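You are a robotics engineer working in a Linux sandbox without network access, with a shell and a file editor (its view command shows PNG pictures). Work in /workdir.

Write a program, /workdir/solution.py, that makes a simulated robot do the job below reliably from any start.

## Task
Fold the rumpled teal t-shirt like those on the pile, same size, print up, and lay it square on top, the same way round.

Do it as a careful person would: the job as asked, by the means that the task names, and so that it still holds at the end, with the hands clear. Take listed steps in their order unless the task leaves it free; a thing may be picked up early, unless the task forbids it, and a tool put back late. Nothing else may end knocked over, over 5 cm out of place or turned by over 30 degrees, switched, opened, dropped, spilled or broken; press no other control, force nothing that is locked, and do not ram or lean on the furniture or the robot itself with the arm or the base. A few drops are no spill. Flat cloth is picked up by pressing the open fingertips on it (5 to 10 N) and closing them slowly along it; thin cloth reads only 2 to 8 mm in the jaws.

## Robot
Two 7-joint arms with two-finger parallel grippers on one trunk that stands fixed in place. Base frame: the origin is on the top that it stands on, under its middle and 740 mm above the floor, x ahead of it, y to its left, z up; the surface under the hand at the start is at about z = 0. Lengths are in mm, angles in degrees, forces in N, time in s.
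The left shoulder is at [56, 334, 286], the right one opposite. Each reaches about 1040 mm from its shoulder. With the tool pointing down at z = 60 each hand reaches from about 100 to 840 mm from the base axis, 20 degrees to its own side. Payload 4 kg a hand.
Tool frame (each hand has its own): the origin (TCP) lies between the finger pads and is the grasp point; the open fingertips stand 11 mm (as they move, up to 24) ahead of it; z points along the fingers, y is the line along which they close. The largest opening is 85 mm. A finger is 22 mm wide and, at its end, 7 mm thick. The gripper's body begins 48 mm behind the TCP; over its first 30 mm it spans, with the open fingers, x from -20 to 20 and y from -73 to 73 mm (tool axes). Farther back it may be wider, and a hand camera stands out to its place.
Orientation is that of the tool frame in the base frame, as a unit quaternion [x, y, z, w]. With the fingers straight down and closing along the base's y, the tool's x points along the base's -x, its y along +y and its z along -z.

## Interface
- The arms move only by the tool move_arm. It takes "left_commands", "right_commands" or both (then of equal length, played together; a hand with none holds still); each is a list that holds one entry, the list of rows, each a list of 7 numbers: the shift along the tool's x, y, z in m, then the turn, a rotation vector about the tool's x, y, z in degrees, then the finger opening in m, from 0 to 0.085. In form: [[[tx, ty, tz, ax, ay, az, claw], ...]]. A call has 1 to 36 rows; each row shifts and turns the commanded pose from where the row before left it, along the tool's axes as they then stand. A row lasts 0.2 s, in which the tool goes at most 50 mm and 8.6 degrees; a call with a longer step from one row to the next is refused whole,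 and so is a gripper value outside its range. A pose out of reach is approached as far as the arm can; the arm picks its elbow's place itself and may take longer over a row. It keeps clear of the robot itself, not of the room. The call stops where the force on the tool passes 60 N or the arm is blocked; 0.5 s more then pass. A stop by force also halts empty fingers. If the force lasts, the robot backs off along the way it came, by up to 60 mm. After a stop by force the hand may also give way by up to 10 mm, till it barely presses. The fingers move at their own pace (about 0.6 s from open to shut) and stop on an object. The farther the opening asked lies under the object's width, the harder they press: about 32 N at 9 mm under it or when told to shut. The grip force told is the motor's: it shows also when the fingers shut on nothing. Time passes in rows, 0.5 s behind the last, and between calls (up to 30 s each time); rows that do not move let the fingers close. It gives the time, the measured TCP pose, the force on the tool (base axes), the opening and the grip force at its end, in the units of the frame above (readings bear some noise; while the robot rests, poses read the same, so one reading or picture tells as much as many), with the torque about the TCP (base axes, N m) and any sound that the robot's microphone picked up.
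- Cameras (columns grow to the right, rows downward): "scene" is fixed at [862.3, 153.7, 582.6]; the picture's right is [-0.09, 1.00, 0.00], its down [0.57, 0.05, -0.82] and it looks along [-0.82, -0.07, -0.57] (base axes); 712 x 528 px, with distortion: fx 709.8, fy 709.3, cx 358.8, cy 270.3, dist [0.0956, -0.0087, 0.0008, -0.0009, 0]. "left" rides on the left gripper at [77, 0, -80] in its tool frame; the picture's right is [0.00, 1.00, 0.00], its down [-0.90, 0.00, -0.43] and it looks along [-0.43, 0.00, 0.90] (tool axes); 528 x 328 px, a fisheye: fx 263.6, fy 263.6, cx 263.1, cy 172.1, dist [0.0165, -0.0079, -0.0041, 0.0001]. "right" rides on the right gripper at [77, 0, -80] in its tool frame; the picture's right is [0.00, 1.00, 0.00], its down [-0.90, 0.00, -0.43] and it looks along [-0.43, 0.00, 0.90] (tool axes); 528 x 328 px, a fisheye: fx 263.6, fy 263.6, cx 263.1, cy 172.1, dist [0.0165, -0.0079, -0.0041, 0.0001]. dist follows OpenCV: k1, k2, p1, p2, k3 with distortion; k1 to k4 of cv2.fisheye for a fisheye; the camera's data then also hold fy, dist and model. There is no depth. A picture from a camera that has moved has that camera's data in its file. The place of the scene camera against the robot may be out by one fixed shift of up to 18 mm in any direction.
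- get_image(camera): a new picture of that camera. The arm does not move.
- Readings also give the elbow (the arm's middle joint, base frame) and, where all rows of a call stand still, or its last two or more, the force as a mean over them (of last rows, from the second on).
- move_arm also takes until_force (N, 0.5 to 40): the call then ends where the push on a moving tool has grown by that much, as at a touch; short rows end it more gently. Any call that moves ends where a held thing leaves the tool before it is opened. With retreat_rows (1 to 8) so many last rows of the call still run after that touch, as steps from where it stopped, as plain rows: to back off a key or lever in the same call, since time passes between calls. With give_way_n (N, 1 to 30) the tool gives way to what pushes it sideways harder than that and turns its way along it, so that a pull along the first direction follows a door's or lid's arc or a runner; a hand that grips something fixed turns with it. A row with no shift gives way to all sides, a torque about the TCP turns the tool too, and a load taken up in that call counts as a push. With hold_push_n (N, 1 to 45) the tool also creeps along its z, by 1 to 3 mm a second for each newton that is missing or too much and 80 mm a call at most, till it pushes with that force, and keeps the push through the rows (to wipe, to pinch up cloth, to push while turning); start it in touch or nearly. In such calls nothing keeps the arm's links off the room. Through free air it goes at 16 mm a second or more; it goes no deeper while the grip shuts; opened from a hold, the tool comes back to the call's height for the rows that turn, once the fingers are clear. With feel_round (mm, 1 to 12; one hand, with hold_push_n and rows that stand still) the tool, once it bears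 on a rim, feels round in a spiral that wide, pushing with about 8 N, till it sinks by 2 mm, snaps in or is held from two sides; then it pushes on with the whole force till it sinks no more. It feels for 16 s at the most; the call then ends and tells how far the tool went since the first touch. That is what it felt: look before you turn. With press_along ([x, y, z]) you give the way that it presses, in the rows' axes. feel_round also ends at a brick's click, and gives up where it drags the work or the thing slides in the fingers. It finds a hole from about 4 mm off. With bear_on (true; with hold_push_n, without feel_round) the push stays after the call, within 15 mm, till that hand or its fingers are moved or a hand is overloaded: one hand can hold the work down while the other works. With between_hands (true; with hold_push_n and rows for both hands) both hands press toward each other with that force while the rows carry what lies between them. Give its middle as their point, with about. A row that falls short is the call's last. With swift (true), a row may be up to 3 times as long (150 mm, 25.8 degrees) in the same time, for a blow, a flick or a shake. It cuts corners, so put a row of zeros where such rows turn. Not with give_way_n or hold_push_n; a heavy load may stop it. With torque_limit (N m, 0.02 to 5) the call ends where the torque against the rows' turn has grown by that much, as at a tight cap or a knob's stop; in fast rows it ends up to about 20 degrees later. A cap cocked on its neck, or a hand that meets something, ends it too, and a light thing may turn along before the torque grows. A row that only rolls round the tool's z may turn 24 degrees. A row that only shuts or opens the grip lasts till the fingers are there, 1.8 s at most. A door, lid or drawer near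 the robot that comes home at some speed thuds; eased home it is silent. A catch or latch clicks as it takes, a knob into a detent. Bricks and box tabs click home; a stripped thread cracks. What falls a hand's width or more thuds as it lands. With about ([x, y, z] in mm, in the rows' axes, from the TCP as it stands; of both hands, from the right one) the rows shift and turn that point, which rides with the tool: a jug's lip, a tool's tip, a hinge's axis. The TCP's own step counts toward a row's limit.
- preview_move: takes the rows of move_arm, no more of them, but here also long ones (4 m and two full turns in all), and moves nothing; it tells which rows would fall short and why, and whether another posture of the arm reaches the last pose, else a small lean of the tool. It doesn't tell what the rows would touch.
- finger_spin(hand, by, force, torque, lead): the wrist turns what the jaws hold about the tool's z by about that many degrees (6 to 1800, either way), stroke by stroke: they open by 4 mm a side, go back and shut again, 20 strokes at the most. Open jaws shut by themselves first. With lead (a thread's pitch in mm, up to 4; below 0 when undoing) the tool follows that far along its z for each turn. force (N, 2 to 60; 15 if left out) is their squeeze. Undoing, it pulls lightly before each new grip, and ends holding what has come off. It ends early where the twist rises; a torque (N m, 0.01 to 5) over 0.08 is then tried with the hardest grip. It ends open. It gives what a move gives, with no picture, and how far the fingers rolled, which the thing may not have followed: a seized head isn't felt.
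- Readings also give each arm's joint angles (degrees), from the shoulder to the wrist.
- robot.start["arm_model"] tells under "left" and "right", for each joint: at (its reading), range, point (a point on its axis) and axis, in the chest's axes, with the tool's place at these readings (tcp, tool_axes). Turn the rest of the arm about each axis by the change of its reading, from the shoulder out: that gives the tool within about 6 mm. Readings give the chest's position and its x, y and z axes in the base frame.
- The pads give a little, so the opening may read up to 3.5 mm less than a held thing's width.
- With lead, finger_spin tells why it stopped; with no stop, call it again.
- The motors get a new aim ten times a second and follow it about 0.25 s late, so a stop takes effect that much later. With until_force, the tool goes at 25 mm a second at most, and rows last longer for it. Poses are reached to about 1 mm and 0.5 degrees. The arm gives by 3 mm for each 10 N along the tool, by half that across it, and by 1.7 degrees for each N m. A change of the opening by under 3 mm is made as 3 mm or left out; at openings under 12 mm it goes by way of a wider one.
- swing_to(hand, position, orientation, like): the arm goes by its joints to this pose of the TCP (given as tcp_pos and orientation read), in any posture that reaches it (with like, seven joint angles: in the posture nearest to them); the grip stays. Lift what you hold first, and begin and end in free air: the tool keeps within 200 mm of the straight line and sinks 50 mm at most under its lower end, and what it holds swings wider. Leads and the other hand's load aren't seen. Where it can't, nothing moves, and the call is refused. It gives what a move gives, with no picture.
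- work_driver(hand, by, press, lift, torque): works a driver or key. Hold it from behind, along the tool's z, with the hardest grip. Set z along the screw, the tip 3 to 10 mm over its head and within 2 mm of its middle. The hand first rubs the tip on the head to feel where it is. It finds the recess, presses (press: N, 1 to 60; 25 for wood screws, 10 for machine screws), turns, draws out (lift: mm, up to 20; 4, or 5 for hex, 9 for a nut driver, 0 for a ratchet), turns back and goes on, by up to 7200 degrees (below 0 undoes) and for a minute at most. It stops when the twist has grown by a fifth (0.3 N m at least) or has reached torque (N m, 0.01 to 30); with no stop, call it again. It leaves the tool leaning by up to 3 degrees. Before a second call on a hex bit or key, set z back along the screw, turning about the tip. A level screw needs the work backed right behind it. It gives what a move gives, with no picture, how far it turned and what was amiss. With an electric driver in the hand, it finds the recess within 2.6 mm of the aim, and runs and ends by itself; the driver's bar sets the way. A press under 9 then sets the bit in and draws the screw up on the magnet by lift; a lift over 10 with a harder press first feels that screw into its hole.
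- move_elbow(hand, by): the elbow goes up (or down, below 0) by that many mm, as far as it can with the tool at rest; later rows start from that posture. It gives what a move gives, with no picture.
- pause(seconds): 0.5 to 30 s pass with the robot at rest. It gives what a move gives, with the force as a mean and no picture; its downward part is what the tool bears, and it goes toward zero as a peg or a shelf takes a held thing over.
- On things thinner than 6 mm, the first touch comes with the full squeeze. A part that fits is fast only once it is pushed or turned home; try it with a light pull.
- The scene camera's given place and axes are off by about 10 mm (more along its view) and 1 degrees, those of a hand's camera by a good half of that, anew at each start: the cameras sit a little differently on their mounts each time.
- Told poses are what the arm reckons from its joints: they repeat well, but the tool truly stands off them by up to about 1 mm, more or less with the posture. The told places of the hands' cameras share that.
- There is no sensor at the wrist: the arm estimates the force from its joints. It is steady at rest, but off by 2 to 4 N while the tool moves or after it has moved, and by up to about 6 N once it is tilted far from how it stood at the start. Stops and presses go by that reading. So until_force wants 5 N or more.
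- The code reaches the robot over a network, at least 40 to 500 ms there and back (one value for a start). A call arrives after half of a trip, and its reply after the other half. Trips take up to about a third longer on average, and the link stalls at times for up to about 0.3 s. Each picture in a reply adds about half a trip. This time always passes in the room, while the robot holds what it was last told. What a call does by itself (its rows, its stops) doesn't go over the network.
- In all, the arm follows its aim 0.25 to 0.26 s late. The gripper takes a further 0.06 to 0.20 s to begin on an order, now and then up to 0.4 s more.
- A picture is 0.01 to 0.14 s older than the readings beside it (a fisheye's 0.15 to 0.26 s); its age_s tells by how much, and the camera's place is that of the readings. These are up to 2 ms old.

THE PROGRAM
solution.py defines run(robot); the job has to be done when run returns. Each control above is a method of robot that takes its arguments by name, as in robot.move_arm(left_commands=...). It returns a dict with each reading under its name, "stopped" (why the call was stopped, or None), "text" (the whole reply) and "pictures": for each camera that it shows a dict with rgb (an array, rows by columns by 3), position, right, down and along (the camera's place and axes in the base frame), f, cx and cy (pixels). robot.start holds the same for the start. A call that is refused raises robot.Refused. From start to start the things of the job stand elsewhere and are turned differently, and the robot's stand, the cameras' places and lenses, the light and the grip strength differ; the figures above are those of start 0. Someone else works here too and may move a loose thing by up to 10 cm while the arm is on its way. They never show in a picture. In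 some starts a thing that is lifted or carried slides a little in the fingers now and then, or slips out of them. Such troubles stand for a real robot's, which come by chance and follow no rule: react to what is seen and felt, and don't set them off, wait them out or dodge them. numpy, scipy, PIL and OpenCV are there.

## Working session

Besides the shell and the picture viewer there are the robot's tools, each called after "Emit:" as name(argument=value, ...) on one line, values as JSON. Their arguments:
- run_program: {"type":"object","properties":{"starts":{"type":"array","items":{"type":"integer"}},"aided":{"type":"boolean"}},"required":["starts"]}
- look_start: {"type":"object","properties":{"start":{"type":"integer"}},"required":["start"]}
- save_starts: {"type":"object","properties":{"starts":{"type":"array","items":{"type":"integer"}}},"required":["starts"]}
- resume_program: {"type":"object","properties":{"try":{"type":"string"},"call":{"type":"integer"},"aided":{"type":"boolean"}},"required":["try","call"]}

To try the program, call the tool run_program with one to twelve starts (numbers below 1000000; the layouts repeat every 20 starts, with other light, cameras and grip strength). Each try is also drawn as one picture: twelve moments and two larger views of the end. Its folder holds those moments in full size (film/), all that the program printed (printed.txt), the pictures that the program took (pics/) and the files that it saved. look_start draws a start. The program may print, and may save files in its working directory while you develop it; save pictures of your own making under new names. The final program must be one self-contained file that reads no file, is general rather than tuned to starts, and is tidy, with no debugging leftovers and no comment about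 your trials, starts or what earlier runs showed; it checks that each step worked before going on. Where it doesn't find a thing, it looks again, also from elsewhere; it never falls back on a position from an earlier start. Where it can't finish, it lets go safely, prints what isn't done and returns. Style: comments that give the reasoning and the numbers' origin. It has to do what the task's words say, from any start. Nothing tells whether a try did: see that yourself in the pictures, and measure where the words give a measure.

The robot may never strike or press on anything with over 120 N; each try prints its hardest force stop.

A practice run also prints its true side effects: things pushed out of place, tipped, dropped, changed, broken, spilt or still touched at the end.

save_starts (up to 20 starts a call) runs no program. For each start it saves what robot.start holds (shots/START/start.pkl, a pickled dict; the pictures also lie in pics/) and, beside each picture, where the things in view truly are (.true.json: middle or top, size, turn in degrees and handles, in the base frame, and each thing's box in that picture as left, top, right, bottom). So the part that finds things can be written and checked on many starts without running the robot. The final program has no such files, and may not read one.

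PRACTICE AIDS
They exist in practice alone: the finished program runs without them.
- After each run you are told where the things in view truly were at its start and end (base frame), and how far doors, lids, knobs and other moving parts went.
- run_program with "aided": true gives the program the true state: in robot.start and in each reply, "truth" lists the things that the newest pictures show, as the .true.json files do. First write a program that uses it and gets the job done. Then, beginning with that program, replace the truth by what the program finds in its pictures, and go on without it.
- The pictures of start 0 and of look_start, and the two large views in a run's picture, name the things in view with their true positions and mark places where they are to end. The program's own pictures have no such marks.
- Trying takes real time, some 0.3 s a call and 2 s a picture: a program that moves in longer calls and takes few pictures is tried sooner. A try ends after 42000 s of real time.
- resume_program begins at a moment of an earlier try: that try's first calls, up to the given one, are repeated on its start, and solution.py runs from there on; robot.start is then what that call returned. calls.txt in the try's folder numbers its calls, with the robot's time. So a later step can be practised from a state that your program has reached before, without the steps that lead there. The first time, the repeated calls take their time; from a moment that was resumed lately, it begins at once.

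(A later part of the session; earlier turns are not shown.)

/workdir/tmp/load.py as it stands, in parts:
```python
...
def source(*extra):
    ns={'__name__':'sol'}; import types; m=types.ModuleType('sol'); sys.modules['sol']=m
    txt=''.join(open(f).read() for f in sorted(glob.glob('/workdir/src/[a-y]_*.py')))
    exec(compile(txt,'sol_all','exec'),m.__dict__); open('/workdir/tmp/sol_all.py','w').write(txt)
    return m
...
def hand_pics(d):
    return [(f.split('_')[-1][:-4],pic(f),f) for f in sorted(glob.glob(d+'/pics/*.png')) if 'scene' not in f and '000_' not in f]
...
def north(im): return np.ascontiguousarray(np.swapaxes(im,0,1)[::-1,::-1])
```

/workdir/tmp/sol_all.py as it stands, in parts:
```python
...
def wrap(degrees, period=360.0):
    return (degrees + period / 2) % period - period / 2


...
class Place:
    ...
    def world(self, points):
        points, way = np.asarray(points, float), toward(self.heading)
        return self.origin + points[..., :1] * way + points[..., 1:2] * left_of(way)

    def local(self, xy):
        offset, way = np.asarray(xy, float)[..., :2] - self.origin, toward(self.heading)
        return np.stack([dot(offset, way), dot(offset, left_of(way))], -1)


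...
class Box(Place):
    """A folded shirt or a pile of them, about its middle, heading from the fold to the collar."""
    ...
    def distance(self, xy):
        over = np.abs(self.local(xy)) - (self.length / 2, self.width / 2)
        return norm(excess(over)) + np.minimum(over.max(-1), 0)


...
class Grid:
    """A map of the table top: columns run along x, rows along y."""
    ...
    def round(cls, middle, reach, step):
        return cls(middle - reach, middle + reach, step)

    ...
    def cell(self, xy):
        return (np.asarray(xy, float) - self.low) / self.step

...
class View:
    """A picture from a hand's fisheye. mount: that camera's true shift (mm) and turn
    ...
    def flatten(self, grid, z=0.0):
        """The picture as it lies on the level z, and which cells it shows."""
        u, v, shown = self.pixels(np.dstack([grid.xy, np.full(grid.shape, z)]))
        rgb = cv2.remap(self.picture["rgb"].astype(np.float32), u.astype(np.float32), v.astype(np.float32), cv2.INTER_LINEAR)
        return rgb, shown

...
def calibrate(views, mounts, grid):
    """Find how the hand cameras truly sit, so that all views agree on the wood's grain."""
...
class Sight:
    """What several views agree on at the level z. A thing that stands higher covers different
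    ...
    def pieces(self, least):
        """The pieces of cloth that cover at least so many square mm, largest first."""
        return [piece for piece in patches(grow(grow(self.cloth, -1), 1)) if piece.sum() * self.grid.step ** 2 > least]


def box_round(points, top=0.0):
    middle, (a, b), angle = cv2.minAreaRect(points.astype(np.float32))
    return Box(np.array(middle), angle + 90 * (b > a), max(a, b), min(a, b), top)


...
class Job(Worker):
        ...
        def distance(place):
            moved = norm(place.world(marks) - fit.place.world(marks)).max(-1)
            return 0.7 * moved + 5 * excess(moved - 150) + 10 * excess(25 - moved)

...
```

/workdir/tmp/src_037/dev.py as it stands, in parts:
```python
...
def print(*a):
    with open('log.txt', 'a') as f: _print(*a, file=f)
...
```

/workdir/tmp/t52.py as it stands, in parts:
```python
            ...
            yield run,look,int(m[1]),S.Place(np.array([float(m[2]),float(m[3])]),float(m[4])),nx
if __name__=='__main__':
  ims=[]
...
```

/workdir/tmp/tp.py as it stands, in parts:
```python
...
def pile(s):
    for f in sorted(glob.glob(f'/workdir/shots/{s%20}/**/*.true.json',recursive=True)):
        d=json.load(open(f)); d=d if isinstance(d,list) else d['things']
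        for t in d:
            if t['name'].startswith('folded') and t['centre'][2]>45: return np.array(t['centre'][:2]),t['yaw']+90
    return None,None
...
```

```bash
cd /workdir; ls runs | tail -30; cat tmp/load.py; sed -n 1,200p dev/hook.py; ls runs/037_start132/pics | tail -20; cmp solution.py runs/037_start132/solution.py && echo same
```

```text
035_start0
035_start15
035_start18
035_start2
035_start35
035_start4
036_start215
036_start235
036_start255
036_start275
036_start295
036_start315
036_start335
036_start355
036_start375
036_start395
036_start415
036_start435
037_start132
037_start133
037_start134
037_start135
037_start136
037_start137
037_start138
037_start139
037_start140
037_start141
037_start142
037_start143
import glob, json, os, sys, pickle, cv2, numpy as np
def source(*extra):
    ns={'__name__':'sol'}; import types; m=types.ModuleType('sol'); sys.modules['sol']=m
    txt=''.join(open(f).read() for f in sorted(glob.glob('/workdir/src/[a-y]_*.py')))
    exec(compile(txt,'sol_all','exec'),m.__dict__); open('/workdir/tmp/sol_all.py','w').write(txt)
    return m
def pic(f):
    p=json.load(open(f[:-4]+'.json')); p={k:(np.array(v) if isinstance(v,list) else v) for k,v in p.items()}
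    p['rgb']=cv2.imread(f)[...,::-1].copy(); return p
def hand_pics(d):
    return [(f.split('_')[-1][:-4],pic(f),f) for f in sorted(glob.glob(d+'/pics/*.png')) if 'scene' not in f and '000_' not in f]
def survey_dir(i): return f'/workdir/runs/{"007" if i<12 else "008"}_start{i}'
def north(im): return np.ascontiguousarray(np.swapaxes(im,0,1)[::-1,::-1])
import pickle as _pickle, traceback as _tb
np.set_printoptions(precision=1,suppress=True,legacy='1.25')
_run=run; _find=Job.find; _handle=Worker.handle; _survey=Job.survey; _stack=Job.stack; _N=[0]
def _north(im): return np.ascontiguousarray(np.swapaxes(im,0,1)[::-1,::-1])
def _ortho(views,g,z):
    ims=[]
    for v in views:
        rgb,sh=v.flatten(g,z); rgb[~sh]=np.nan; ims.append(rgb)
    import warnings
    with warnings.catch_warnings():
        warnings.simplefilter('ignore'); im=np.nan_to_num(np.nanmedian(ims,0))
    return im[...,::-1].astype(np.uint8).copy()
CAP=6000
class _Cap(BaseException): pass
def find(self,*a,**k):
    if _time.time()-_T0>CAP: raise _Cap()
    c=_find(self,*a,**k); _N[0]+=1; g=Grid.round(c.middle,330,1.5)
    im=_ortho(c.sight.views,g,4)
    cv2.imwrite(f'o{_N[0]:02d}.png',_north(im))
    _pickle.dump(dict(low=c.grid.low,mask=np.packbits(c.mask),ink=np.packbits(c.sight.ink&c.mask),shape=c.mask.shape,middle=c.middle,truth=self.robot.truth,call=self.robot.n),open(f'o{_N[0]:02d}.pkl','wb'))
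    print('LOOK',_N[0],'call',self.robot.n,'middle',c.middle)
    return c
def handle(self,plan,*a,**k):
    import sys
    print('HANDLE',sys._getframe(1).f_code.co_name,'call',self.robot.n,round(plan.cost,1),round(plan.fault,1),{h:(g.way[0,:2].round().tolist(),g.way[-1].round().tolist()) for h,g in plan.grips.items()})
    return _handle(self,plan,*a,**k)
def survey(self):
    _survey(self); print('SURVEY',self.table.pile,self.where,self.mounts)
    _pickle.dump(dict(mounts=self.mounts,pile=vars(self.table.pile)),open('survey.pkl','wb'))
_check=Job.check; _C=[0]
def check(self):
    try: return _check(self)
    finally:
        _C[0]+=1; topview(self,self.final,str(_C[0])); _pickle.dump([(v.hand,v.picture) for v in self.final],open(f'final{_C[0]}.pkl','wb'))
        t=self.robot.truth; L=self.table.pile.local
        if t: print('TRUTH neck',L(t['neck']).round(),t['neck'][2],'corners',L(t['own_corners']).round().astype(int).tolist(),t['top_z'])
_rub=Worker.rub
def rub(self,plan):
    import sys
    print('HANDLE',{'open_up':'stroke'}.get(sys._getframe(2).f_code.co_name,sys._getframe(2).f_code.co_name),'call',self.robot.n,round(plan.cost,1),round(plan.fault,1),{h:(g.way[0,:2].round().tolist(),g.way[-1].round().tolist()) for h,g in plan.grips.items()})
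    return _rub(self,plan)
def oblique(self,tag='',n=1):
    # side views of the finished pile, for the record only
    c=self.table.pile.origin; ims=[]; used=[]
    for rel in (0,180,90,-90,30,-30,60,-60,150,-150,120,-120):
      for h in HANDS:
       for dist,z in ((270,230.),(230,250.)):
        b=wrap(self.table.pile.heading+180+rel); lean=toward(b)*68; ax=tool_axes(b,lean); p=at(c-toward(b)*dist,z)-ax@np.array([77.,0,-80])
        pose=Pose(p,b,lean,85.)
        if len(used)<n and all(abs(wrap(rel-u))>50 for u in used) and pose.posture(h).faults(self.table).max()<3 and pose.posture(h).clash(PARKED[OTHER[h]].posture(OTHER[h]))<1 and pose.moved(UP*170).posture(h).faults(self.table).max()<3 and self.arms.swing({**PARKED,h:pose.moved(UP*170)}):
            v=self.photos({h:pose})[0]; self.arms.play({h:[pose.moved(UP*170)]}); u,w,_=v.pixels(at(c,60.)); M=np.array([[1,0,140-u],[0,1,80-w]],float)*2.2
            im=cv2.warpAffine(v.picture['rgb'][...,::-1].copy(),M,(616,356),flags=cv2.INTER_CUBIC); cv2.putText(im,f'{rel}',(3,16),0,0.55,(0,255,255),2); ims.append(im); used.append(rel)
    if ims: cv2.imwrite(f'side{tag}.png',np.hstack(ims))
def topview(self,views,tag=''):
    pl=self.table.pile; g=Grid((-160,-140),(160,140),0.9); g0=Grid((-160,-140),(160,140),0.9); g.xy=pl.world(g0.xy); ims=[]
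    for v in views[:2]:
        im=v.flatten(g,pl.top+18)[0][...,::-1].astype(np.uint8).copy()
        cv2.polylines(im,[g0.cell([(114.5,94.5),(-114.5,94.5),(-114.5,-94.5),(114.5,-94.5)]).astype(np.int32)],True,(0,0,255),1); ims.append(_north(im))
    cv2.imwrite(f'top{tag}.png',np.hstack(ims))
Worker.rub=rub; Job.find=find; Worker.handle=handle; Job.survey=survey; Job.check=check
def run(robot):
    try: _run(Spy(robot))
    except _Cap: print('CAPPED')
    except Exception: print(_tb.format_exc()); raise
512_left.json
512_left.png
513_right.json
513_right.png
517_right.json
517_right.png
518_left.json
518_left.png
522_right.json
522_right.png
523_left.json
523_left.png
537_left.json
537_left.png
538_right.json
538_right.png
542_left.json
542_left.png
543_right.json
543_right.png
same
```

```bash
cd /workdir; sed -n 1,420p solution.py
```

```text
"""Fold a rumpled t-shirt like those on the pile and lay it on top of them."""
import itertools
from dataclasses import dataclass, replace

import cv2
import numpy as np
from scipy import ndimage, optimize, spatial
from scipy.spatial.transform import Rotation

HANDS = ("left", "right")
SIDE = {"left": 1, "right": -1}
OTHER = {"left": "right", "right": "left"}
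UP = np.array([0.0, 0.0, 1.0])


class Hopeless(Exception):
    """The job can't be finished."""


class Trouble(Exception):
    """A step did not come off."""


class Missed(Trouble):
    """A step did not begin: the cloth lies much as it did."""


class Lost(Trouble):
    """The shirt is not to be seen on the table."""


class Askew(Trouble):
    """The shirt lies on the pile, but not well enough."""


# What the arithmetic raises on an outline that is too odd to be measured.
GARBLED = (ValueError, IndexError, cv2.error, spatial.QhullError)


def norm(v):
    return np.sqrt((np.asarray(v) ** 2).sum(-1))


def dot(a, b):
    return (a * b).sum(-1)


def unit(v):
    return v / np.maximum(norm(v), 1e-9)[..., None]


def toward(degrees):
    return np.stack([np.cos(np.radians(degrees)), np.sin(np.radians(degrees))], -1)


def bearing(v):
    return np.degrees(np.arctan2(v[..., 1], v[..., 0]))


def wrap(degrees, period=360.0):
    return (degrees + period / 2) % period - period / 2


def left_of(v):
    return np.stack([-v[..., 1], v[..., 0]], -1)


def at(xy, z):
    xy = np.asarray(xy, float)[..., :2]
    return np.concatenate([xy, np.broadcast_to(z, xy.shape[:-1])[..., None]], -1)


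def excess(v):
    return np.maximum(v, 0.0)


@dataclass
class Place:
    """A frame on the table: 'along' runs toward the heading, 'across' to the left of that."""
    origin: np.ndarray
    heading: float

    def world(self, points):
        points, way = np.asarray(points, float), toward(self.heading)
        return self.origin + points[..., :1] * way + points[..., 1:2] * left_of(way)

    def local(self, xy):
        offset, way = np.asarray(xy, float)[..., :2] - self.origin, toward(self.heading)
        return np.stack([dot(offset, way), dot(offset, left_of(way))], -1)


@dataclass
class Box(Place):
    """A folded shirt or a pile of them, about its middle, heading from the fold to the collar."""
    length: float
    width: float
    top: float

    def corners(self, margin=0.0):
        return self.world(np.array([(1, 1), (-1, 1), (-1, -1), (1, -1)]) * (self.length / 2 + margin, self.width / 2 + margin))

    def distance(self, xy):
        over = np.abs(self.local(xy)) - (self.length / 2, self.width / 2)
        return norm(excess(over)) + np.minimum(over.max(-1), 0)


# ---------------------------------------------------------------- the robot's body

# From the arm model: where the arms stand, then shoulder height, upper arm, forearm, and wrist to TCP.
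FOOT = {"left": np.array([60.0, 330.0]), "right": np.array([60.0, -330.0])}
SHOULDER_Z, UPPER_ARM, FOREARM, HAND = 286.0, 421.0, 314.0, 310.0
# Shut fingertips stand this far ahead of the TCP; they are 22 mm wide.
FINGERTIP, FINGER_HALF_WIDTH = 24.3, 11.0
# Balls (x, y, z in tool axes, radius) round fingers, knuckles, body, plug, camera, wrist module and wrist.
HULL = np.array([(0, 22, -8, 20), (0, -22, -8, 20), (0, 35, -60, 26), (0, -35, -60, 26), (0, 0, -110, 46),
                 (-42, 0, -122, 20), (77, 0, -85, 26), (50, 0, -165, 46), (0, 0, -175, 50), (0, 0, -240, 52), (0, 0, -310, 62)], float)
# Three more balls lie along the forearm, up to the elbow, and two along the upper arm.
RADII = np.concatenate([HULL[:, 3], [60, 62, 70, 65, 62]])
# The arms' columns and the foot of the mast between them: (place, height, the berth that the robot keeps from it with each ball).
BERTHS = np.array([20, 20, 22, 22, 36, 30, 20] + [36] * 9)
POSTS, POST_RADIUS = [(FOOT["left"], 340.0, BERTHS), (FOOT["right"], 340.0, BERTHS), (np.zeros(2), 130.0, 6.0)], 52.0


def tool_axes(heading, lean):
    """The tool's axes, as columns. heading: the side on which its camera rides; lean: the level
    direction in which the fingers point, as long as their angle from the plumb line. Takes arrays."""
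    angle = np.radians(norm(lean))
    z = at(np.radians(lean) * np.sinc(angle / np.pi)[..., None], -np.cos(angle))
    level = at(toward(heading), 0.0)
    x = level - (dot(level, z) / (1 - z[..., 2]))[..., None] * (z - UP)
    return np.stack([x, np.cross(z, x), z], -1)


@dataclass
class Pose:
    p: np.ndarray
    heading: float
    lean: np.ndarray
    gap: float

    def axes(self):
        return tool_axes(self.heading, self.lean)

    def posture(self, hand):
        return Posture(hand, self.p, self.heading, self.axes())

    def blend(self, other, s):
        return Pose(self.p + (other.p - self.p) * s, self.heading + (other.heading - self.heading) * s,
                    self.lean + (other.lean - self.lean) * s, self.gap + (other.gap - self.gap) * s)

    def moved(self, shift, gap=None):
        return replace(self, p=self.p + shift, gap=self.gap if gap is None else gap)

    def opened(self, gap, toward_moving):
        """These shut jaws opened so that one fingertip stays in its place, and the other goes off in about that direction."""
        axes = self.axes()
        line = at(unit(axes[:2, 1]) * np.sign(axes[:2, 1] @ toward_moving[:2]), 0.0)
        return self.moved(line * gap / 2 + axes[:, 2] * setback(gap), gap)


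# An idle hand waits high up on its own side, or ahead of its column.
PARKED, AHEAD = ({h: Pose(at(FOOT[h] + 340 * toward(angle * SIDE[h]), 380.0), angle * SIDE[h], np.zeros(2), 85.0) for h in HANDS}
                 for angle in (80.0, 10.0))


def setback(gap):
    """By how much the fingertips draw back as the jaws open: they swing on links of 57 mm."""
    return 56.9 - np.sqrt(57.15 ** 2 - (gap / 2 - 5.4) ** 2)


def tcp_for(tip, axes):
    """The TCP at which the shut fingertips are over the point tip, with their lower corner at its height."""
    return tip - FINGERTIP * axes[..., 2] + UP * FINGER_HALF_WIDTH * np.abs(axes[..., 2, :1])


class Posture:
    """How an arm stands, elbow up, with its tool in the given pose. Takes arrays."""

    def __init__(self, hand, p, heading, axes):
        self.hand = hand
        shoulder, fingers = at(FOOT[hand], SHOULDER_Z), axes[..., 2]
        wrist = p - HAND * fingers
        span = wrist - shoulder
        self.stretch, self.radius, azimuth = norm(span), norm(span[..., :2]), bearing(span)
        crook = np.arccos(np.clip((self.stretch ** 2 - UPPER_ARM ** 2 - FOREARM ** 2) / (2 * UPPER_ARM * FOREARM), -1, 1))
        tilt = np.arctan2(self.radius, span[..., 2]) - np.arctan2(FOREARM * np.sin(crook), UPPER_ARM + FOREARM * np.cos(crook))
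        outward, sideways = toward(azimuth), at(toward(azimuth + 90), 0.0)
        elbow = shoulder + UPPER_ARM * at(outward * np.sin(tilt)[..., None], np.cos(tilt))
        forearm = unit(wrist - elbow)
        hinge = unit(np.cross(forearm, fingers))
        self.bend = np.degrees(np.arccos(np.clip(dot(forearm, fingers), -1, 1)))
        self.twist = np.degrees(np.arctan2(dot(fingers, sideways), dot(fingers, np.cross(sideways, forearm))))
        roll = np.degrees(np.arctan2(dot(axes[..., 0], hinge), dot(axes[..., 0], np.cross(fingers, hinge))))
        # The heading counts whole turns, so that a way on which the last joint would wind up shows as such.
        self.roll = heading - azimuth + wrap(roll - heading + azimuth)
        self.plane = azimuth, np.degrees(tilt), np.degrees(crook)
        links = [wrist + (elbow - wrist) * s for s in (1 / 3, 2 / 3, 1)] + [shoulder + (elbow - shoulder) * s for s in (2 / 3, 1 / 3)]
        self.balls = np.concatenate([p[..., None, :] + HULL[:, :3] @ np.swapaxes(axes, -1, -2), np.stack(links, -2)], -2)

    def joints(self):
        (azimuth, tilt, crook), side = self.plane, SIDE[self.hand]
        return [float(q) for q in (-side * azimuth, tilt, 0, crook, side * self.twist, self.bend, -side * wrap(self.roll))]

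    def faults(self, table):
        """By how many mm or degrees the pose breaks each of its limits. The elbow's range allows a stretch of
        244 to 735 mm, the wrist bends 117 degrees and rolls 175; a straight wrist, or one over the shoulder,
        makes other joints whirl. The margins allow for the elbow's wandering off the top."""
        balls, hull = self.balls, len(HULL)
        overlaps = [RADII[2:] + 8 - balls[..., 2:, 2], RADII + 12 - table.over_pile(balls), RADII + 25 - table.over_fixtures(balls)]
        for place, height, berth in POSTS:
            gap = np.hypot(norm(balls[..., :2] - place), excess(balls[..., 2] - height + POST_RADIUS))
            overlaps.append((RADII + POST_RADIUS + berth - gap)[..., :hull if place is FOOT[self.hand] else None])
        # The mast leans back by 1 in 4, and no arm can get round behind it.
        ahead = balls[..., 0] + 8 + (balls[..., 2] - 100) / 4
        overlaps.append(RADII + 34 - np.hypot(excess(ahead), balls[..., 1]) + 0.3 * excess(-ahead))
        limits = [262 - self.stretch, np.maximum((self.stretch - 716) / 4, self.stretch - 725), 150 - self.radius, 18 - self.bend, 2 * (self.bend - 108),
                  np.abs(self.roll) - 152, np.abs(self.twist) - 70, norm(excess(np.concatenate(overlaps, -1)))]
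        return excess(np.stack(limits, -1))

    def clash(self, other):
        """By how many mm the two arms come too near each other."""
        apart = np.sqrt(excess(dot(self.balls, self.balls)[..., :, None] + dot(other.balls, other.balls)[..., None, :]
                               - 2 * self.balls @ np.swapaxes(other.balls, -1, -2)))
        # Where the elbows will be is less sure than where the hands will.
        link = np.arange(len(RADII)) >= len(HULL)
        return np.sqrt((excess(RADII[:, None] + RADII + 12 + 22 * (link[:, None] | link) - apart) ** 2).sum((-1, -2)))


class Arms:
    """Sends poses to the arms and keeps track of what each was last told."""

    def __init__(self, robot):
        self.robot, self.now, self.aim = robot, robot.start, {}
        for h in HANDS:
            self.sync(h, min(85.0, self.width(h)))

    def width(self, h):
        return self.now[h + "_gripper_width"]

    def sync(self, h, gap):
        axes = Rotation.from_quat(self.now[h + "_orientation"]).as_matrix()
        lean = unit(axes[:2, 2]) * np.degrees(np.arccos(np.clip(-axes[2, 2], -1, 1)))
        upright = Rotation.from_rotvec([-lean[1], lean[0], 0], degrees=True).as_matrix() @ axes
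        near = self.aim[h].heading if h in self.aim else 0.0
        self.aim[h] = Pose(np.array(self.now[h + "_tcp_pos"], float), near + wrap(bearing(upright[:, 0]) - near), lean, gap)

    def chains(self, ways, pace=47.0, turn=8.0):
        """The ways (hand: poses) cut into steps that fit a row, both hands in time."""
        chains = {h: [self.aim[h]] for h in ways}
        for keys in zip(*ways.values()):
            legs = [(chains[h], chains[h][-1], key) for h, key in zip(ways, keys)]
            count = int(np.ceil(max(max(norm(b.p - a.p) / pace, (abs(b.heading - a.heading) + norm(b.lean - a.lean)) / turn, 0.5)
                                    for _, a, b in legs)))
            for chain, a, b in legs:
                chain += [a.blend(b, (i + 1) / count) for i in range(count)]
        return chains

    @staticmethod
    def rows(chains, first=0):
        def row(a, b):
            back = a.axes().T
            spin = Rotation.from_matrix(back @ b.axes()).as_rotvec(degrees=True)
            return [float(v) for v in (*(back @ (b.p - a.p) / 1000), *spin, np.clip(b.gap, 0, 85) / 1000)]
        return {h + "_commands": [[row(a, b) for a, b in zip(chain[first:first + 36], chain[first + 1:])]]
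                for h, chain in chains.items()}

    def can_play(self, ways):
        reply = self.robot.preview_move(**self.rows(self.chains(ways, pace=1000.0, turn=60.0)))
        return "every row is in reach" in reply["text"]

    def play(self, ways, pace=47.0, pressing=False):
        """Go through the poses. False if the move was cut short."""
        chains = self.chains(ways, pace)
        count = len(next(iter(chains.values()))) - 1
        for first in range(0, count, 36):
            self.now = self.robot.move_arm(**self.rows(chains, first))
            short = bool(self.now["stopped"]) or "out of reach" in self.now["text"]
            for h, chain in chains.items():
                self.aim[h] = chain[min(first + 36, count)]
                # A hand that presses stands off its aim, and the next rows count from the aim.
                if short or not pressing:
                    self.sync(h, self.aim[h].gap)
            if short:
                return False
        return True

    def touch_down(self, hands, depth):
        """Sink by so much at most, till a hand presses lightly."""
        self.now = self.robot.move_arm(**self.rows(self.chains({h: [self.aim[h].moved(-UP * depth)] for h in hands}, pace=1.5)), until_force=5.0)
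        for h in hands:
            self.sync(h, self.aim[h].gap)

    def swing_one(self, h, pose):
        """Go to the pose by the joints, and with the elbow up. False if no way is found."""
        try:
            self.now = self.robot.swing_to(hand=h, position=pose.p.tolist(), like=pose.posture(h).joints(),
                                           orientation=Rotation.from_matrix(pose.axes()).as_quat().tolist())
        except self.robot.Refused:
            return False
        self.aim[h] = replace(pose, gap=self.aim[h].gap)
        self.sync(h, self.aim[h].gap)
        # An arm that halts before the robot's own body has touched nothing, and may find another way from there.
        if self.now["stopped"] and "robot's body" not in self.now["text"]:
            raise Trouble(f"the {h} arm was stopped on its way")
        return norm(self.aim[h].p - pose.p) < 15

    def swing(self, poses):
        """Take both hands to these poses, one after the other. False if no way is found."""
        # The hand whose goal is farther from the other arm goes first, and so makes way.
        order = sorted(HANDS, key=lambda h: -norm(poses[h].posture(h).balls[:, None] - self.aim[OTHER[h]].posture(OTHER[h]).balls).min())
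        for hands in (order, order[::-1]):
            if all(self.swing_one(h, poses[h]) for h in hands):
                return True
        # A swing keeps near the straight line and wide of the other arm. So go round by the front, stop short, and close in by rows.
        short = {h: poses[h].moved(at(70 * unit(poses[h].p - poses[OTHER[h]].p), 40.0)) for h in HANDS}
        for hands in (order, order[::-1]):
            for h in hands:
                self.swing_one(h, AHEAD[h])
            if all(self.swing_one(h, short[h]) for h in hands):
                return self.play({h: [replace(poses[h], gap=self.aim[h].gap)] for h in HANDS})
        return False


# ---------------------------------------------------------------- pictures

class Grid:
    """A map of the table top: columns run along x, rows along y."""

    def __init__(self, low, high, step):
        self.low, self.step = np.array(low, float), step
        xs, ys = (np.arange(a, b, step) for a, b in zip(low, high))
        self.xy = np.stack(np.meshgrid(xs, ys), -1)
        self.shape = self.xy.shape[:2]

    @classmethod
    def round(cls, middle, reach, step):
        return cls(middle - reach, middle + reach, step)

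    def place(self, cells):
        return self.low + np.asarray(cells, float) * self.step

    def cell(self, xy):
        return (np.asarray(xy, float) - self.low) / self.step

    def read(self, image, xy):
        c = self.cell(xy)
        return ndimage.map_coordinates(image, [c[..., 1].ravel(), c[..., 0].ravel()], order=1,
                                       mode="nearest").reshape(c.shape[:-1])

    def paint(self, polygon):
        mask = np.zeros(self.shape, np.uint8)
        cv2.fillPoly(mask, [np.round(self.cell(polygon) * 16).astype(np.int32)], 1, shift=4)
        return mask > 0

    def depth(self, mask):
        """Distance to the mask's border in mm, below zero outside it."""
        inner, outer = (cv2.distanceTransform(m.astype(np.uint8), cv2.DIST_L2, cv2.DIST_MASK_PRECISE)
                        for m in (mask, ~mask))
        return np.where(mask, inner - 0.5, 0.5 - outer) * self.step


class View:
    """A picture from a hand's fisheye. mount: that camera's true shift (mm) and turn
    (degrees) against its told place, in its own axes."""

    def __init__(self, hand, picture, mount):
        self.hand, self.picture, self.mount = hand, picture, mount
        # Exposure differs from picture to picture, so the table's hue is taken from each.
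        rgb = picture["rgb"].astype(np.float32)
        hues = greenness(rgb)[(greenness(rgb) < -0.08) & (rgb[..., 0] > 80) & (rgb[..., 2] < 0.55 * rgb[..., 0])]
        self.wood_hue = np.median(hues) if len(hues) else -0.2

    def is_wood(self, rgb):
        return (greenness(rgb) < 0.6 * self.wood_hue) & (rgb[..., 0] > 60) & (rgb[..., 2] < 0.55 * rgb[..., 0])

    def frame(self, mount=None):
        mount = self.mount if mount is None else mount
        axes = np.column_stack([self.picture[k] for k in ("right", "down", "along")])
        return self.picture["position"] + axes @ mount[:3], axes @ Rotation.from_rotvec(mount[3:], degrees=True).as_matrix()

    def pixels(self, points):
        origin, axes = self.frame()
        pic, local = self.picture, (points - origin) @ axes
        radius = np.hypot(local[..., 0], local[..., 1]) + 1e-9
        angle = np.arctan2(radius, local[..., 2])
        scale = angle * np.polyval([*pic["dist"][::-1], 1], angle ** 2) / radius
        u, v = pic["cx"] + pic["f"] * scale * local[..., 0], pic["cy"] + pic["fy"] * scale * local[..., 1]
        height, width = pic["rgb"].shape[:2]
        # Past 1.05 rad the lens's rim darkens the picture.
        return u, v, (angle < 1.05) & (u > 1) & (u < width - 2) & (v > 1) & (v < height - 2)

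    def flatten(self, grid, z=0.0):
        """The picture as it lies on the level z, and which cells it shows."""
        u, v, shown = self.pixels(np.dstack([grid.xy, np.full(grid.shape, z)]))
        rgb = cv2.remap(self.picture["rgb"].astype(np.float32), u.astype(np.float32), v.astype(np.float32), cv2.INTER_LINEAR)
        return rgb, shown

    def rays(self, points):
        """Directions to base-frame points, in the camera's axes."""
        origin, axes = self.frame()
        return (points - origin) @ axes

    def land(self, rays, z=0.0, mount=None):
        origin, axes = self.frame(mount)
        way = rays @ axes.T
        return origin[:2] + way[..., :2] * ((z - origin[2]) / way[..., 2:])


def greenness(rgb):
    """About +0.2 on the teal cloth, -0.25 on the wood and 0 on all that is grey, in any light."""
    return (rgb[..., 1] - rgb[..., 0]) / (rgb.sum(-1) + 30)


def is_cloth(rgb):
    return (greenness(rgb) > 0.05) & (rgb[..., 2] > 1.05 * rgb[..., 0]) & (rgb[..., 1] > 25)


def disc(radius):
    return cv2.getStructuringElement(cv2.MORPH_ELLIPSE, (2 * radius + 1, 2 * radius + 1))
```

```bash
cd /workdir; grep -n "def calibrate" -A45 solution.py; grep -n "def check" -A75 solution.py; grep -n "def survey" -A50 solution.py; ls runs/037_start132; cat runs/037_start132/printed.txt
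```

```text
463:def calibrate(views, mounts, grid):
464-    """Find how the hand cameras truly sit, so that all views agree on the wood's grain."""
465-    found = list(grain_matches(views, grid))
466-    if len(found) < 30:
467-        return None
468-    first, second, here, there, weight = (np.array(part) for part in zip(*found))
469-    sights = [(k, which, pick, views[k].rays(np.column_stack([spots[pick], np.zeros(pick.sum())])))
470-              for which, (index, spots) in enumerate(((first, here), (second, there)))
471-              for k in range(len(views)) for pick in [index == k] if pick.any()]
472-    # The mounts are said to be off by some 6 mm and 0.6 degrees.
473-    spread = np.tile([4, 4, 4, 0.4, 0.4, 0.4], 2)
474-
475-    def misfit(x):
476-        landed = np.zeros((2, len(found), 2))
477-        for k, which, pick, rays in sights:
478-            landed[which, pick] = views[k].land(rays, mount=x.reshape(2, 6)[HANDS.index(views[k].hand)])
479-        return np.concatenate([np.einsum("nij,nj->ni", weight, landed[0] - landed[1]).ravel(), x / spread])
480-
481-    best = optimize.least_squares(misfit, np.concatenate([mounts[h] for h in HANDS]), loss="soft_l1", x_scale=spread)
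482-    for h, mount in zip(HANDS, best.x.reshape(2, 6)):
483-        mounts[h][:] = mount
484-    return float(np.median(np.abs(best.fun)))
485-
486-
487-# ---------------------------------------------------------------- planning a move
488-
489-# The hands come from this far above the cloth and leave to as far above it: a swing may sink by 50 mm.
490-HOVER = 160.0
491-# A tool's lean and twist are chosen at this many points: over the pinch, at it, on the way, at the release, over it.
492-KNOTS = 7
493-
494-
495-@dataclass
496-class Grip:
497-    """What one pair of fingertips is to do with the cloth."""
498-    way: np.ndarray      # their path, from the pinch to the release
499-    out: np.ndarray      # at each point of it, the bearing in which the held edge faces
500-    slack: float = 10.0  # by how many degrees the jaws may sit askew on that edge without harm
501-    skew: float = 60.0   # and at the most: a hand far out can only lean if its jaws close across the arm
502-    rest: int = 0        # the point at which hanging cloth is given time to stop swinging, if any
503-    gap: float = 32.0    # how far the jaws open; with 0 the fingertips only press on the cloth
504-    loose: float = 1.0   # what share of that they open at the release; the less, the more they back off as they rise
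505-    wipe: float = 24.0   # how far they stroke on after it
506-    cant: float = 0.0    # degrees by which the outer fingertip stands lower than the inner one at the pinch
507-    wring: float = 60.0  # by how many degrees the jaws may roll on the way, which wrings the cloth in them
508-
1627:    def check(self):
1628-        """See that a print lies one shirt higher than before, smooth and in the middle, and that all above the pile keeps to its edges."""
1629-        pile = self.table.pile
1630-        self.where, views = pile.origin, self.look(pile.origin, 480.0)
1631-        level, agreement = print_level(views, pile.origin)
1632-        grid = Grid.round(pile.origin, 260, 1.5)
1633-        pieces = [grid.xy[piece] for piece in Sight(views, grid, pile.top + 14).pieces(15000) if pile.distance(grid.xy[piece].mean(0)) < 0]
1634-        ink = pile.local(grid.xy[Sight(views, grid, level).ink])
1635-        if not pieces or not len(ink) or agreement < 0.6 or level < pile.top + 11:
1636-            raise Trouble("the shirt does not lie print up on the pile")
1637-        local, box = pile.local(pieces[0]), box_round(pieces[0])
1638-        over = np.array([local.max(0), -local.min(0)]) - (pile.length / 2, pile.width / 2)
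1639-        filled = len(local) * grid.step ** 2 / (box.length * box.width)
1640-        # The task allows 25 mm at the edges and 15 for what sticks out; the views are good to about 5.
1641-        haste = self.haste()
1642-        if np.abs(over).max() > 14 + 10 * haste or filled < 0.895 - 0.04 * haste or abs(wrap(box.heading - pile.heading, 90)) > 4 + 4 * haste:
1643-            raise Askew("the shirt does not lie square on the pile")
1644-        # Where the shirt falls short of the pile, the outline can't show it, but the print does. Its top line, 28 mm high, points to the collar.
1645-        low, high = np.percentile(ink[:, 0], (1, 99))
1646-        along, across = ink[ink[:, 0] > high - 28].T
1647-        collar = across.mean() - 65 * np.polyfit(across, along, 1)[0]
1648-        if max(abs(collar), abs(ink[:, 1].mean())) > 15 + 8 * haste:
1649-            raise Askew("the collar is not in the middle")
1650-        if high - low < PRINT_LENGTH - 6 - 10 * haste:
1651-            raise Askew("a crease runs across the print")
1652-
1653-    def do(self):
1654-        self.survey()
1655-        failure = None
1656-        for _ in range(40):
1657-            if self.spent() > (TIME_TO_UNDO if isinstance(failure, Askew) else TIME_IN_ALL):
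1658-                break
1659-            try:
1660-                if isinstance(failure, (Lost, Askew)):
1661-                    self.take_off()
1662-                self.pattern = Pattern(self.table.pile)
1663-                self.stack(self.fold(self.open_up()))
1664-                return self.check()
1665-            except (Trouble, self.robot.Refused, *GARBLED) as trouble:
1666-                print(trouble)
1667-                failure = trouble
1668-        raise Hopeless(f"there is no time for another go, and {failure}")
1669-
1670-
1671-def run(robot):
1672-    job = Job(robot)
1673-    try:
1674-        job.do()
1675-        print("The shirt lies folded on the pile.")
1676-    except (Hopeless, Trouble, robot.Refused, *GARBLED) as trouble:
1677-        print("Not done:", trouble)
1678-    finally:
1679-        job.retire()
1344:    def survey(self):
1345-        """Look over the whole table, learn how the hand cameras sit, and find the pile and the shirt."""
1346-        def poses(x, y, z, heading, lean):
1347-            return {h: Pose(np.array([x, y * SIDE[h], z], float), heading * SIDE[h], toward(heading * SIDE[h]) * lean, 85.0) for h in HANDS}
1348-
1349-        views = []
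1350-        for lookouts in (LOOKOUTS, MORE_LOOKOUTS):
1351-            if not self.arms.swing(poses(400, 330, 480, 0, 22)):
1352-                raise Trouble("the cameras can't be brought over the table")
1353-            for lookout in lookouts:
1354-                views += self.photos(poses(*lookout))
1355-            for _ in range(2):
1356-                calibrate(views, self.mounts, Grid((-200, -700), (900, 700), 2.0))
1357-            self.table = Table(views)
1358-            found = [entry for piece in self.table.pieces for entry in [folded_shirt(views, piece.mean(0))] if entry[1] is not None]
1359-            if found:
1360-                break
1361-        else:
1362-            raise Trouble("no pile of folded shirts in sight")
1363-        pile = max(found, key=lambda entry: entry[0])[1]
1364-        self.table.mark(pile)
1365-        self.levels.append(pile.top)
1366-        self.where = next((piece.mean(0) for piece in self.table.pieces if pile.distance(piece.mean(0)) > 0), self.where)
1367-        self.measure_pile()
1368-
1369-    def measure_pile(self):
1370-        """Look at the bare pile from near by."""
1371-        middle = self.table.pile.origin
1372-        views = self.look(middle, 480.0)
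1373-        self.levels.append(print_level(views, middle)[0])
1374-        self.note_pile(folded_shirt(views, middle, float(np.median(self.levels)))[1], 30.0, 0.0)
1375-
1376-    def note_pile(self, box, tolerance, least):
1377-        """Take the box for the pile if it is of the pile's size, and so not run together with other cloth, and has moved by at least so much."""
1378-        pile = self.table.pile
1379-        if box is not None and max(abs(box.length - pile.length), abs(box.width - pile.width)) < tolerance:
1380-            if norm(box.corners() - pile.corners()).max() > least:
1381-                self.table.mark(box)
1382-                self.sites = {}
1383-
1384-    def find(self, level=4.0):
1385-        """Look at the shirt, and whether the pile is still in its place."""
1386-        elsewhere = iter(np.array([(420.0, 0.0), (280.0, 480.0), (280.0, -480.0)]))
1387-        for _ in range(6):
1388-            views = self.look(self.where)
1389-            self.note_pile(folded_shirt(views, self.table.pile.origin, self.table.pile.top)[1], 12.0, 20.0)
1390-            sight = Sight(views, Grid.round(self.where, 560, 2.0), level, self.table.pile)
1391-            # Even in a heap it covers 30000 square mm. What is much smaller is a part of it that hangs from the pile.
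1392-            pieces = [piece for piece in sight.pieces(12000) if (self.table.room(sight.grid.xy[piece]) > -10).mean() > 0.3]
1393-            if pieces:
1394-                cloth, aimed = Cloth(sight, pieces[0]), self.where
calls.txt
film
film.png
pics
printed.txt
solution.py
a pinch came up short
the shirt does not lie square on the pile
The shirt lies folded on the pile.
```

```bash
cd /workdir; export OMP_NUM_THREADS=1; cat > tmp/verify.py <<'EOF'
import sys, pickle; sys.path.insert(0,'/workdir/tmp')
from load import *
from multiprocessing import Pool
S=source()
T={132:((661,357),45,(584,430)),133:((334,139),105,(233,104)),134:((506,341),55,(404,391)),135:((273,188),58,(177,237)),136:((502,334),58,(406,400)),137:((377,374),90,(276,382)),138:((-87,193),151,(-147,94)),139:((643,330),66,(547,368)),140:((341,417),77,(237,437)),141:((536,292),37,(461,370)),142:((364,133),62,(260,182)),143:((600,193),43,(522,280))}
def one(s):
    d=f'/workdir/runs/037_start{s}'; P=hand_pics(d); P.sort(key=lambda e:int(os.path.basename(e[2]).split('_')[0]))
    m={h:np.zeros(6) for h in S.HANDS}
    V=[S.View(h,p,m[h]) for h,p,f in P[:10]]
    for _ in range(2): S.calibrate(V,m,S.Grid((-200,-700),(900,700),2.0))
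    F=[S.View(h,p,m[h]) for h,p,f in P[-4:]]
    c,yaw,neck=T[s]; pile=S.Box(np.array(c,float),yaw+90,229,189,62)
    g=S.Grid((-160,-140),(160,140),0.8); g0=S.Grid((-160,-140),(160,140),0.8); g.xy=pile.world(g0.xy); ims=[]
    for v in F:
        im=v.flatten(g,80.)[0][...,::-1].astype(np.uint8).copy()
        cv2.polylines(im,[g0.cell([(114.5,94.5),(-114.5,94.5),(-114.5,-94.5),(114.5,-94.5)]).astype(np.int32)],True,(0,0,255),1)
        im=north(im); cv2.putText(im,f'{s} {v.hand}',(3,16),0,0.5,(0,255,255),1); ims.append(im)
    grid=S.Grid.round(pile.origin,260,1.5)
    pcs=[grid.xy[p] for p in S.Sight(F,grid,76.).pieces(15000) if pile.distance(grid.xy[p].mean(0))<0]
    L=pile.local(pcs[0]); b=S.box_round(pcs[0])
    over=np.array([L.max(0),-L.min(0)])-(114.5,94.5)
    return s,np.hstack(ims),over.round().ravel(),round(b.length),round(b.width),round(float(S.wrap(b.heading-pile.heading,90)),1),pile.local(neck).round(),[os.path.basename(f) for _,_,f in P[-4:]]
if __name__=='__main__':
    R=Pool(4).map(one,list(T))
    for r in R: print(r[0],*r[2:])
    for k in range(4): cv2.imwrite(f'/workdir/tmp/v037_{k}.png',np.vstack([r[1] for r in R[3*k:3*k+3]]))
EOF
python3 tmp/verify.py
```

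```text
132 [ 0. -2. -1. -5.] 227 183 0.5 [106.   3.] ['537_left.png', '538_right.png', '542_left.png', '543_right.png']
133 [-2.  6.  1. -4.] 231 186 2.6 [107.   8.] ['308_left.png', '309_right.png', '314_left.png', '315_right.png']
134 [  4.   8.  -3. -11.] 231 186 0.1 [112.  18.] ['294_left.png', '295_right.png', '299_left.png', '300_right.png']
135 [-1.  1.  0. -2.] 227 188 2.0 [107.   9.] ['686_left.png', '687_right.png', '691_left.png', '692_right.png']
136 [ 8.  8. -7.  9.] 228 205 -3.2 [116.  -5.] ['493_left.png', '494_right.png', '499_left.png', '500_right.png']
137 [-4.  4.  4. -0.] 228 191 -2.5 [101.  -8.] ['540_left.png', '541_right.png', '545_left.png', '546_right.png']
138 [4. 2. 4. 3.] 237 193 0.3 [116.  -4.] ['475_left.png', '476_right.png', '480_left.png', '481_right.png']
139 [-2.  7.  2. -6.] 227 191 2.7 [103.   4.] ['265_left.png', '266_right.png', '270_left.png', '271_right.png']
140 [2. 4. 7. 3.] 234 197 2.6 [106.   4.] ['698_left.png', '699_right.png', '703_left.png', '704_right.png']
141 [-3. 13. 10.  0.] 235 202 1.4 [107.  13.] ['321_left.png', '322_right.png', '327_left.png', '328_right.png']
142 [ 5.  7.  0. -1.] 233 195 1.4 [115.   6.] ['287_left.png', '288_right.png', '292_left.png', '293_right.png']
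143 [ 7. -3. -4. -3.] 232 183 0.5 [117.  -2.] ['381_left.png', '382_right.png', '386_left.png', '387_right.png']
```

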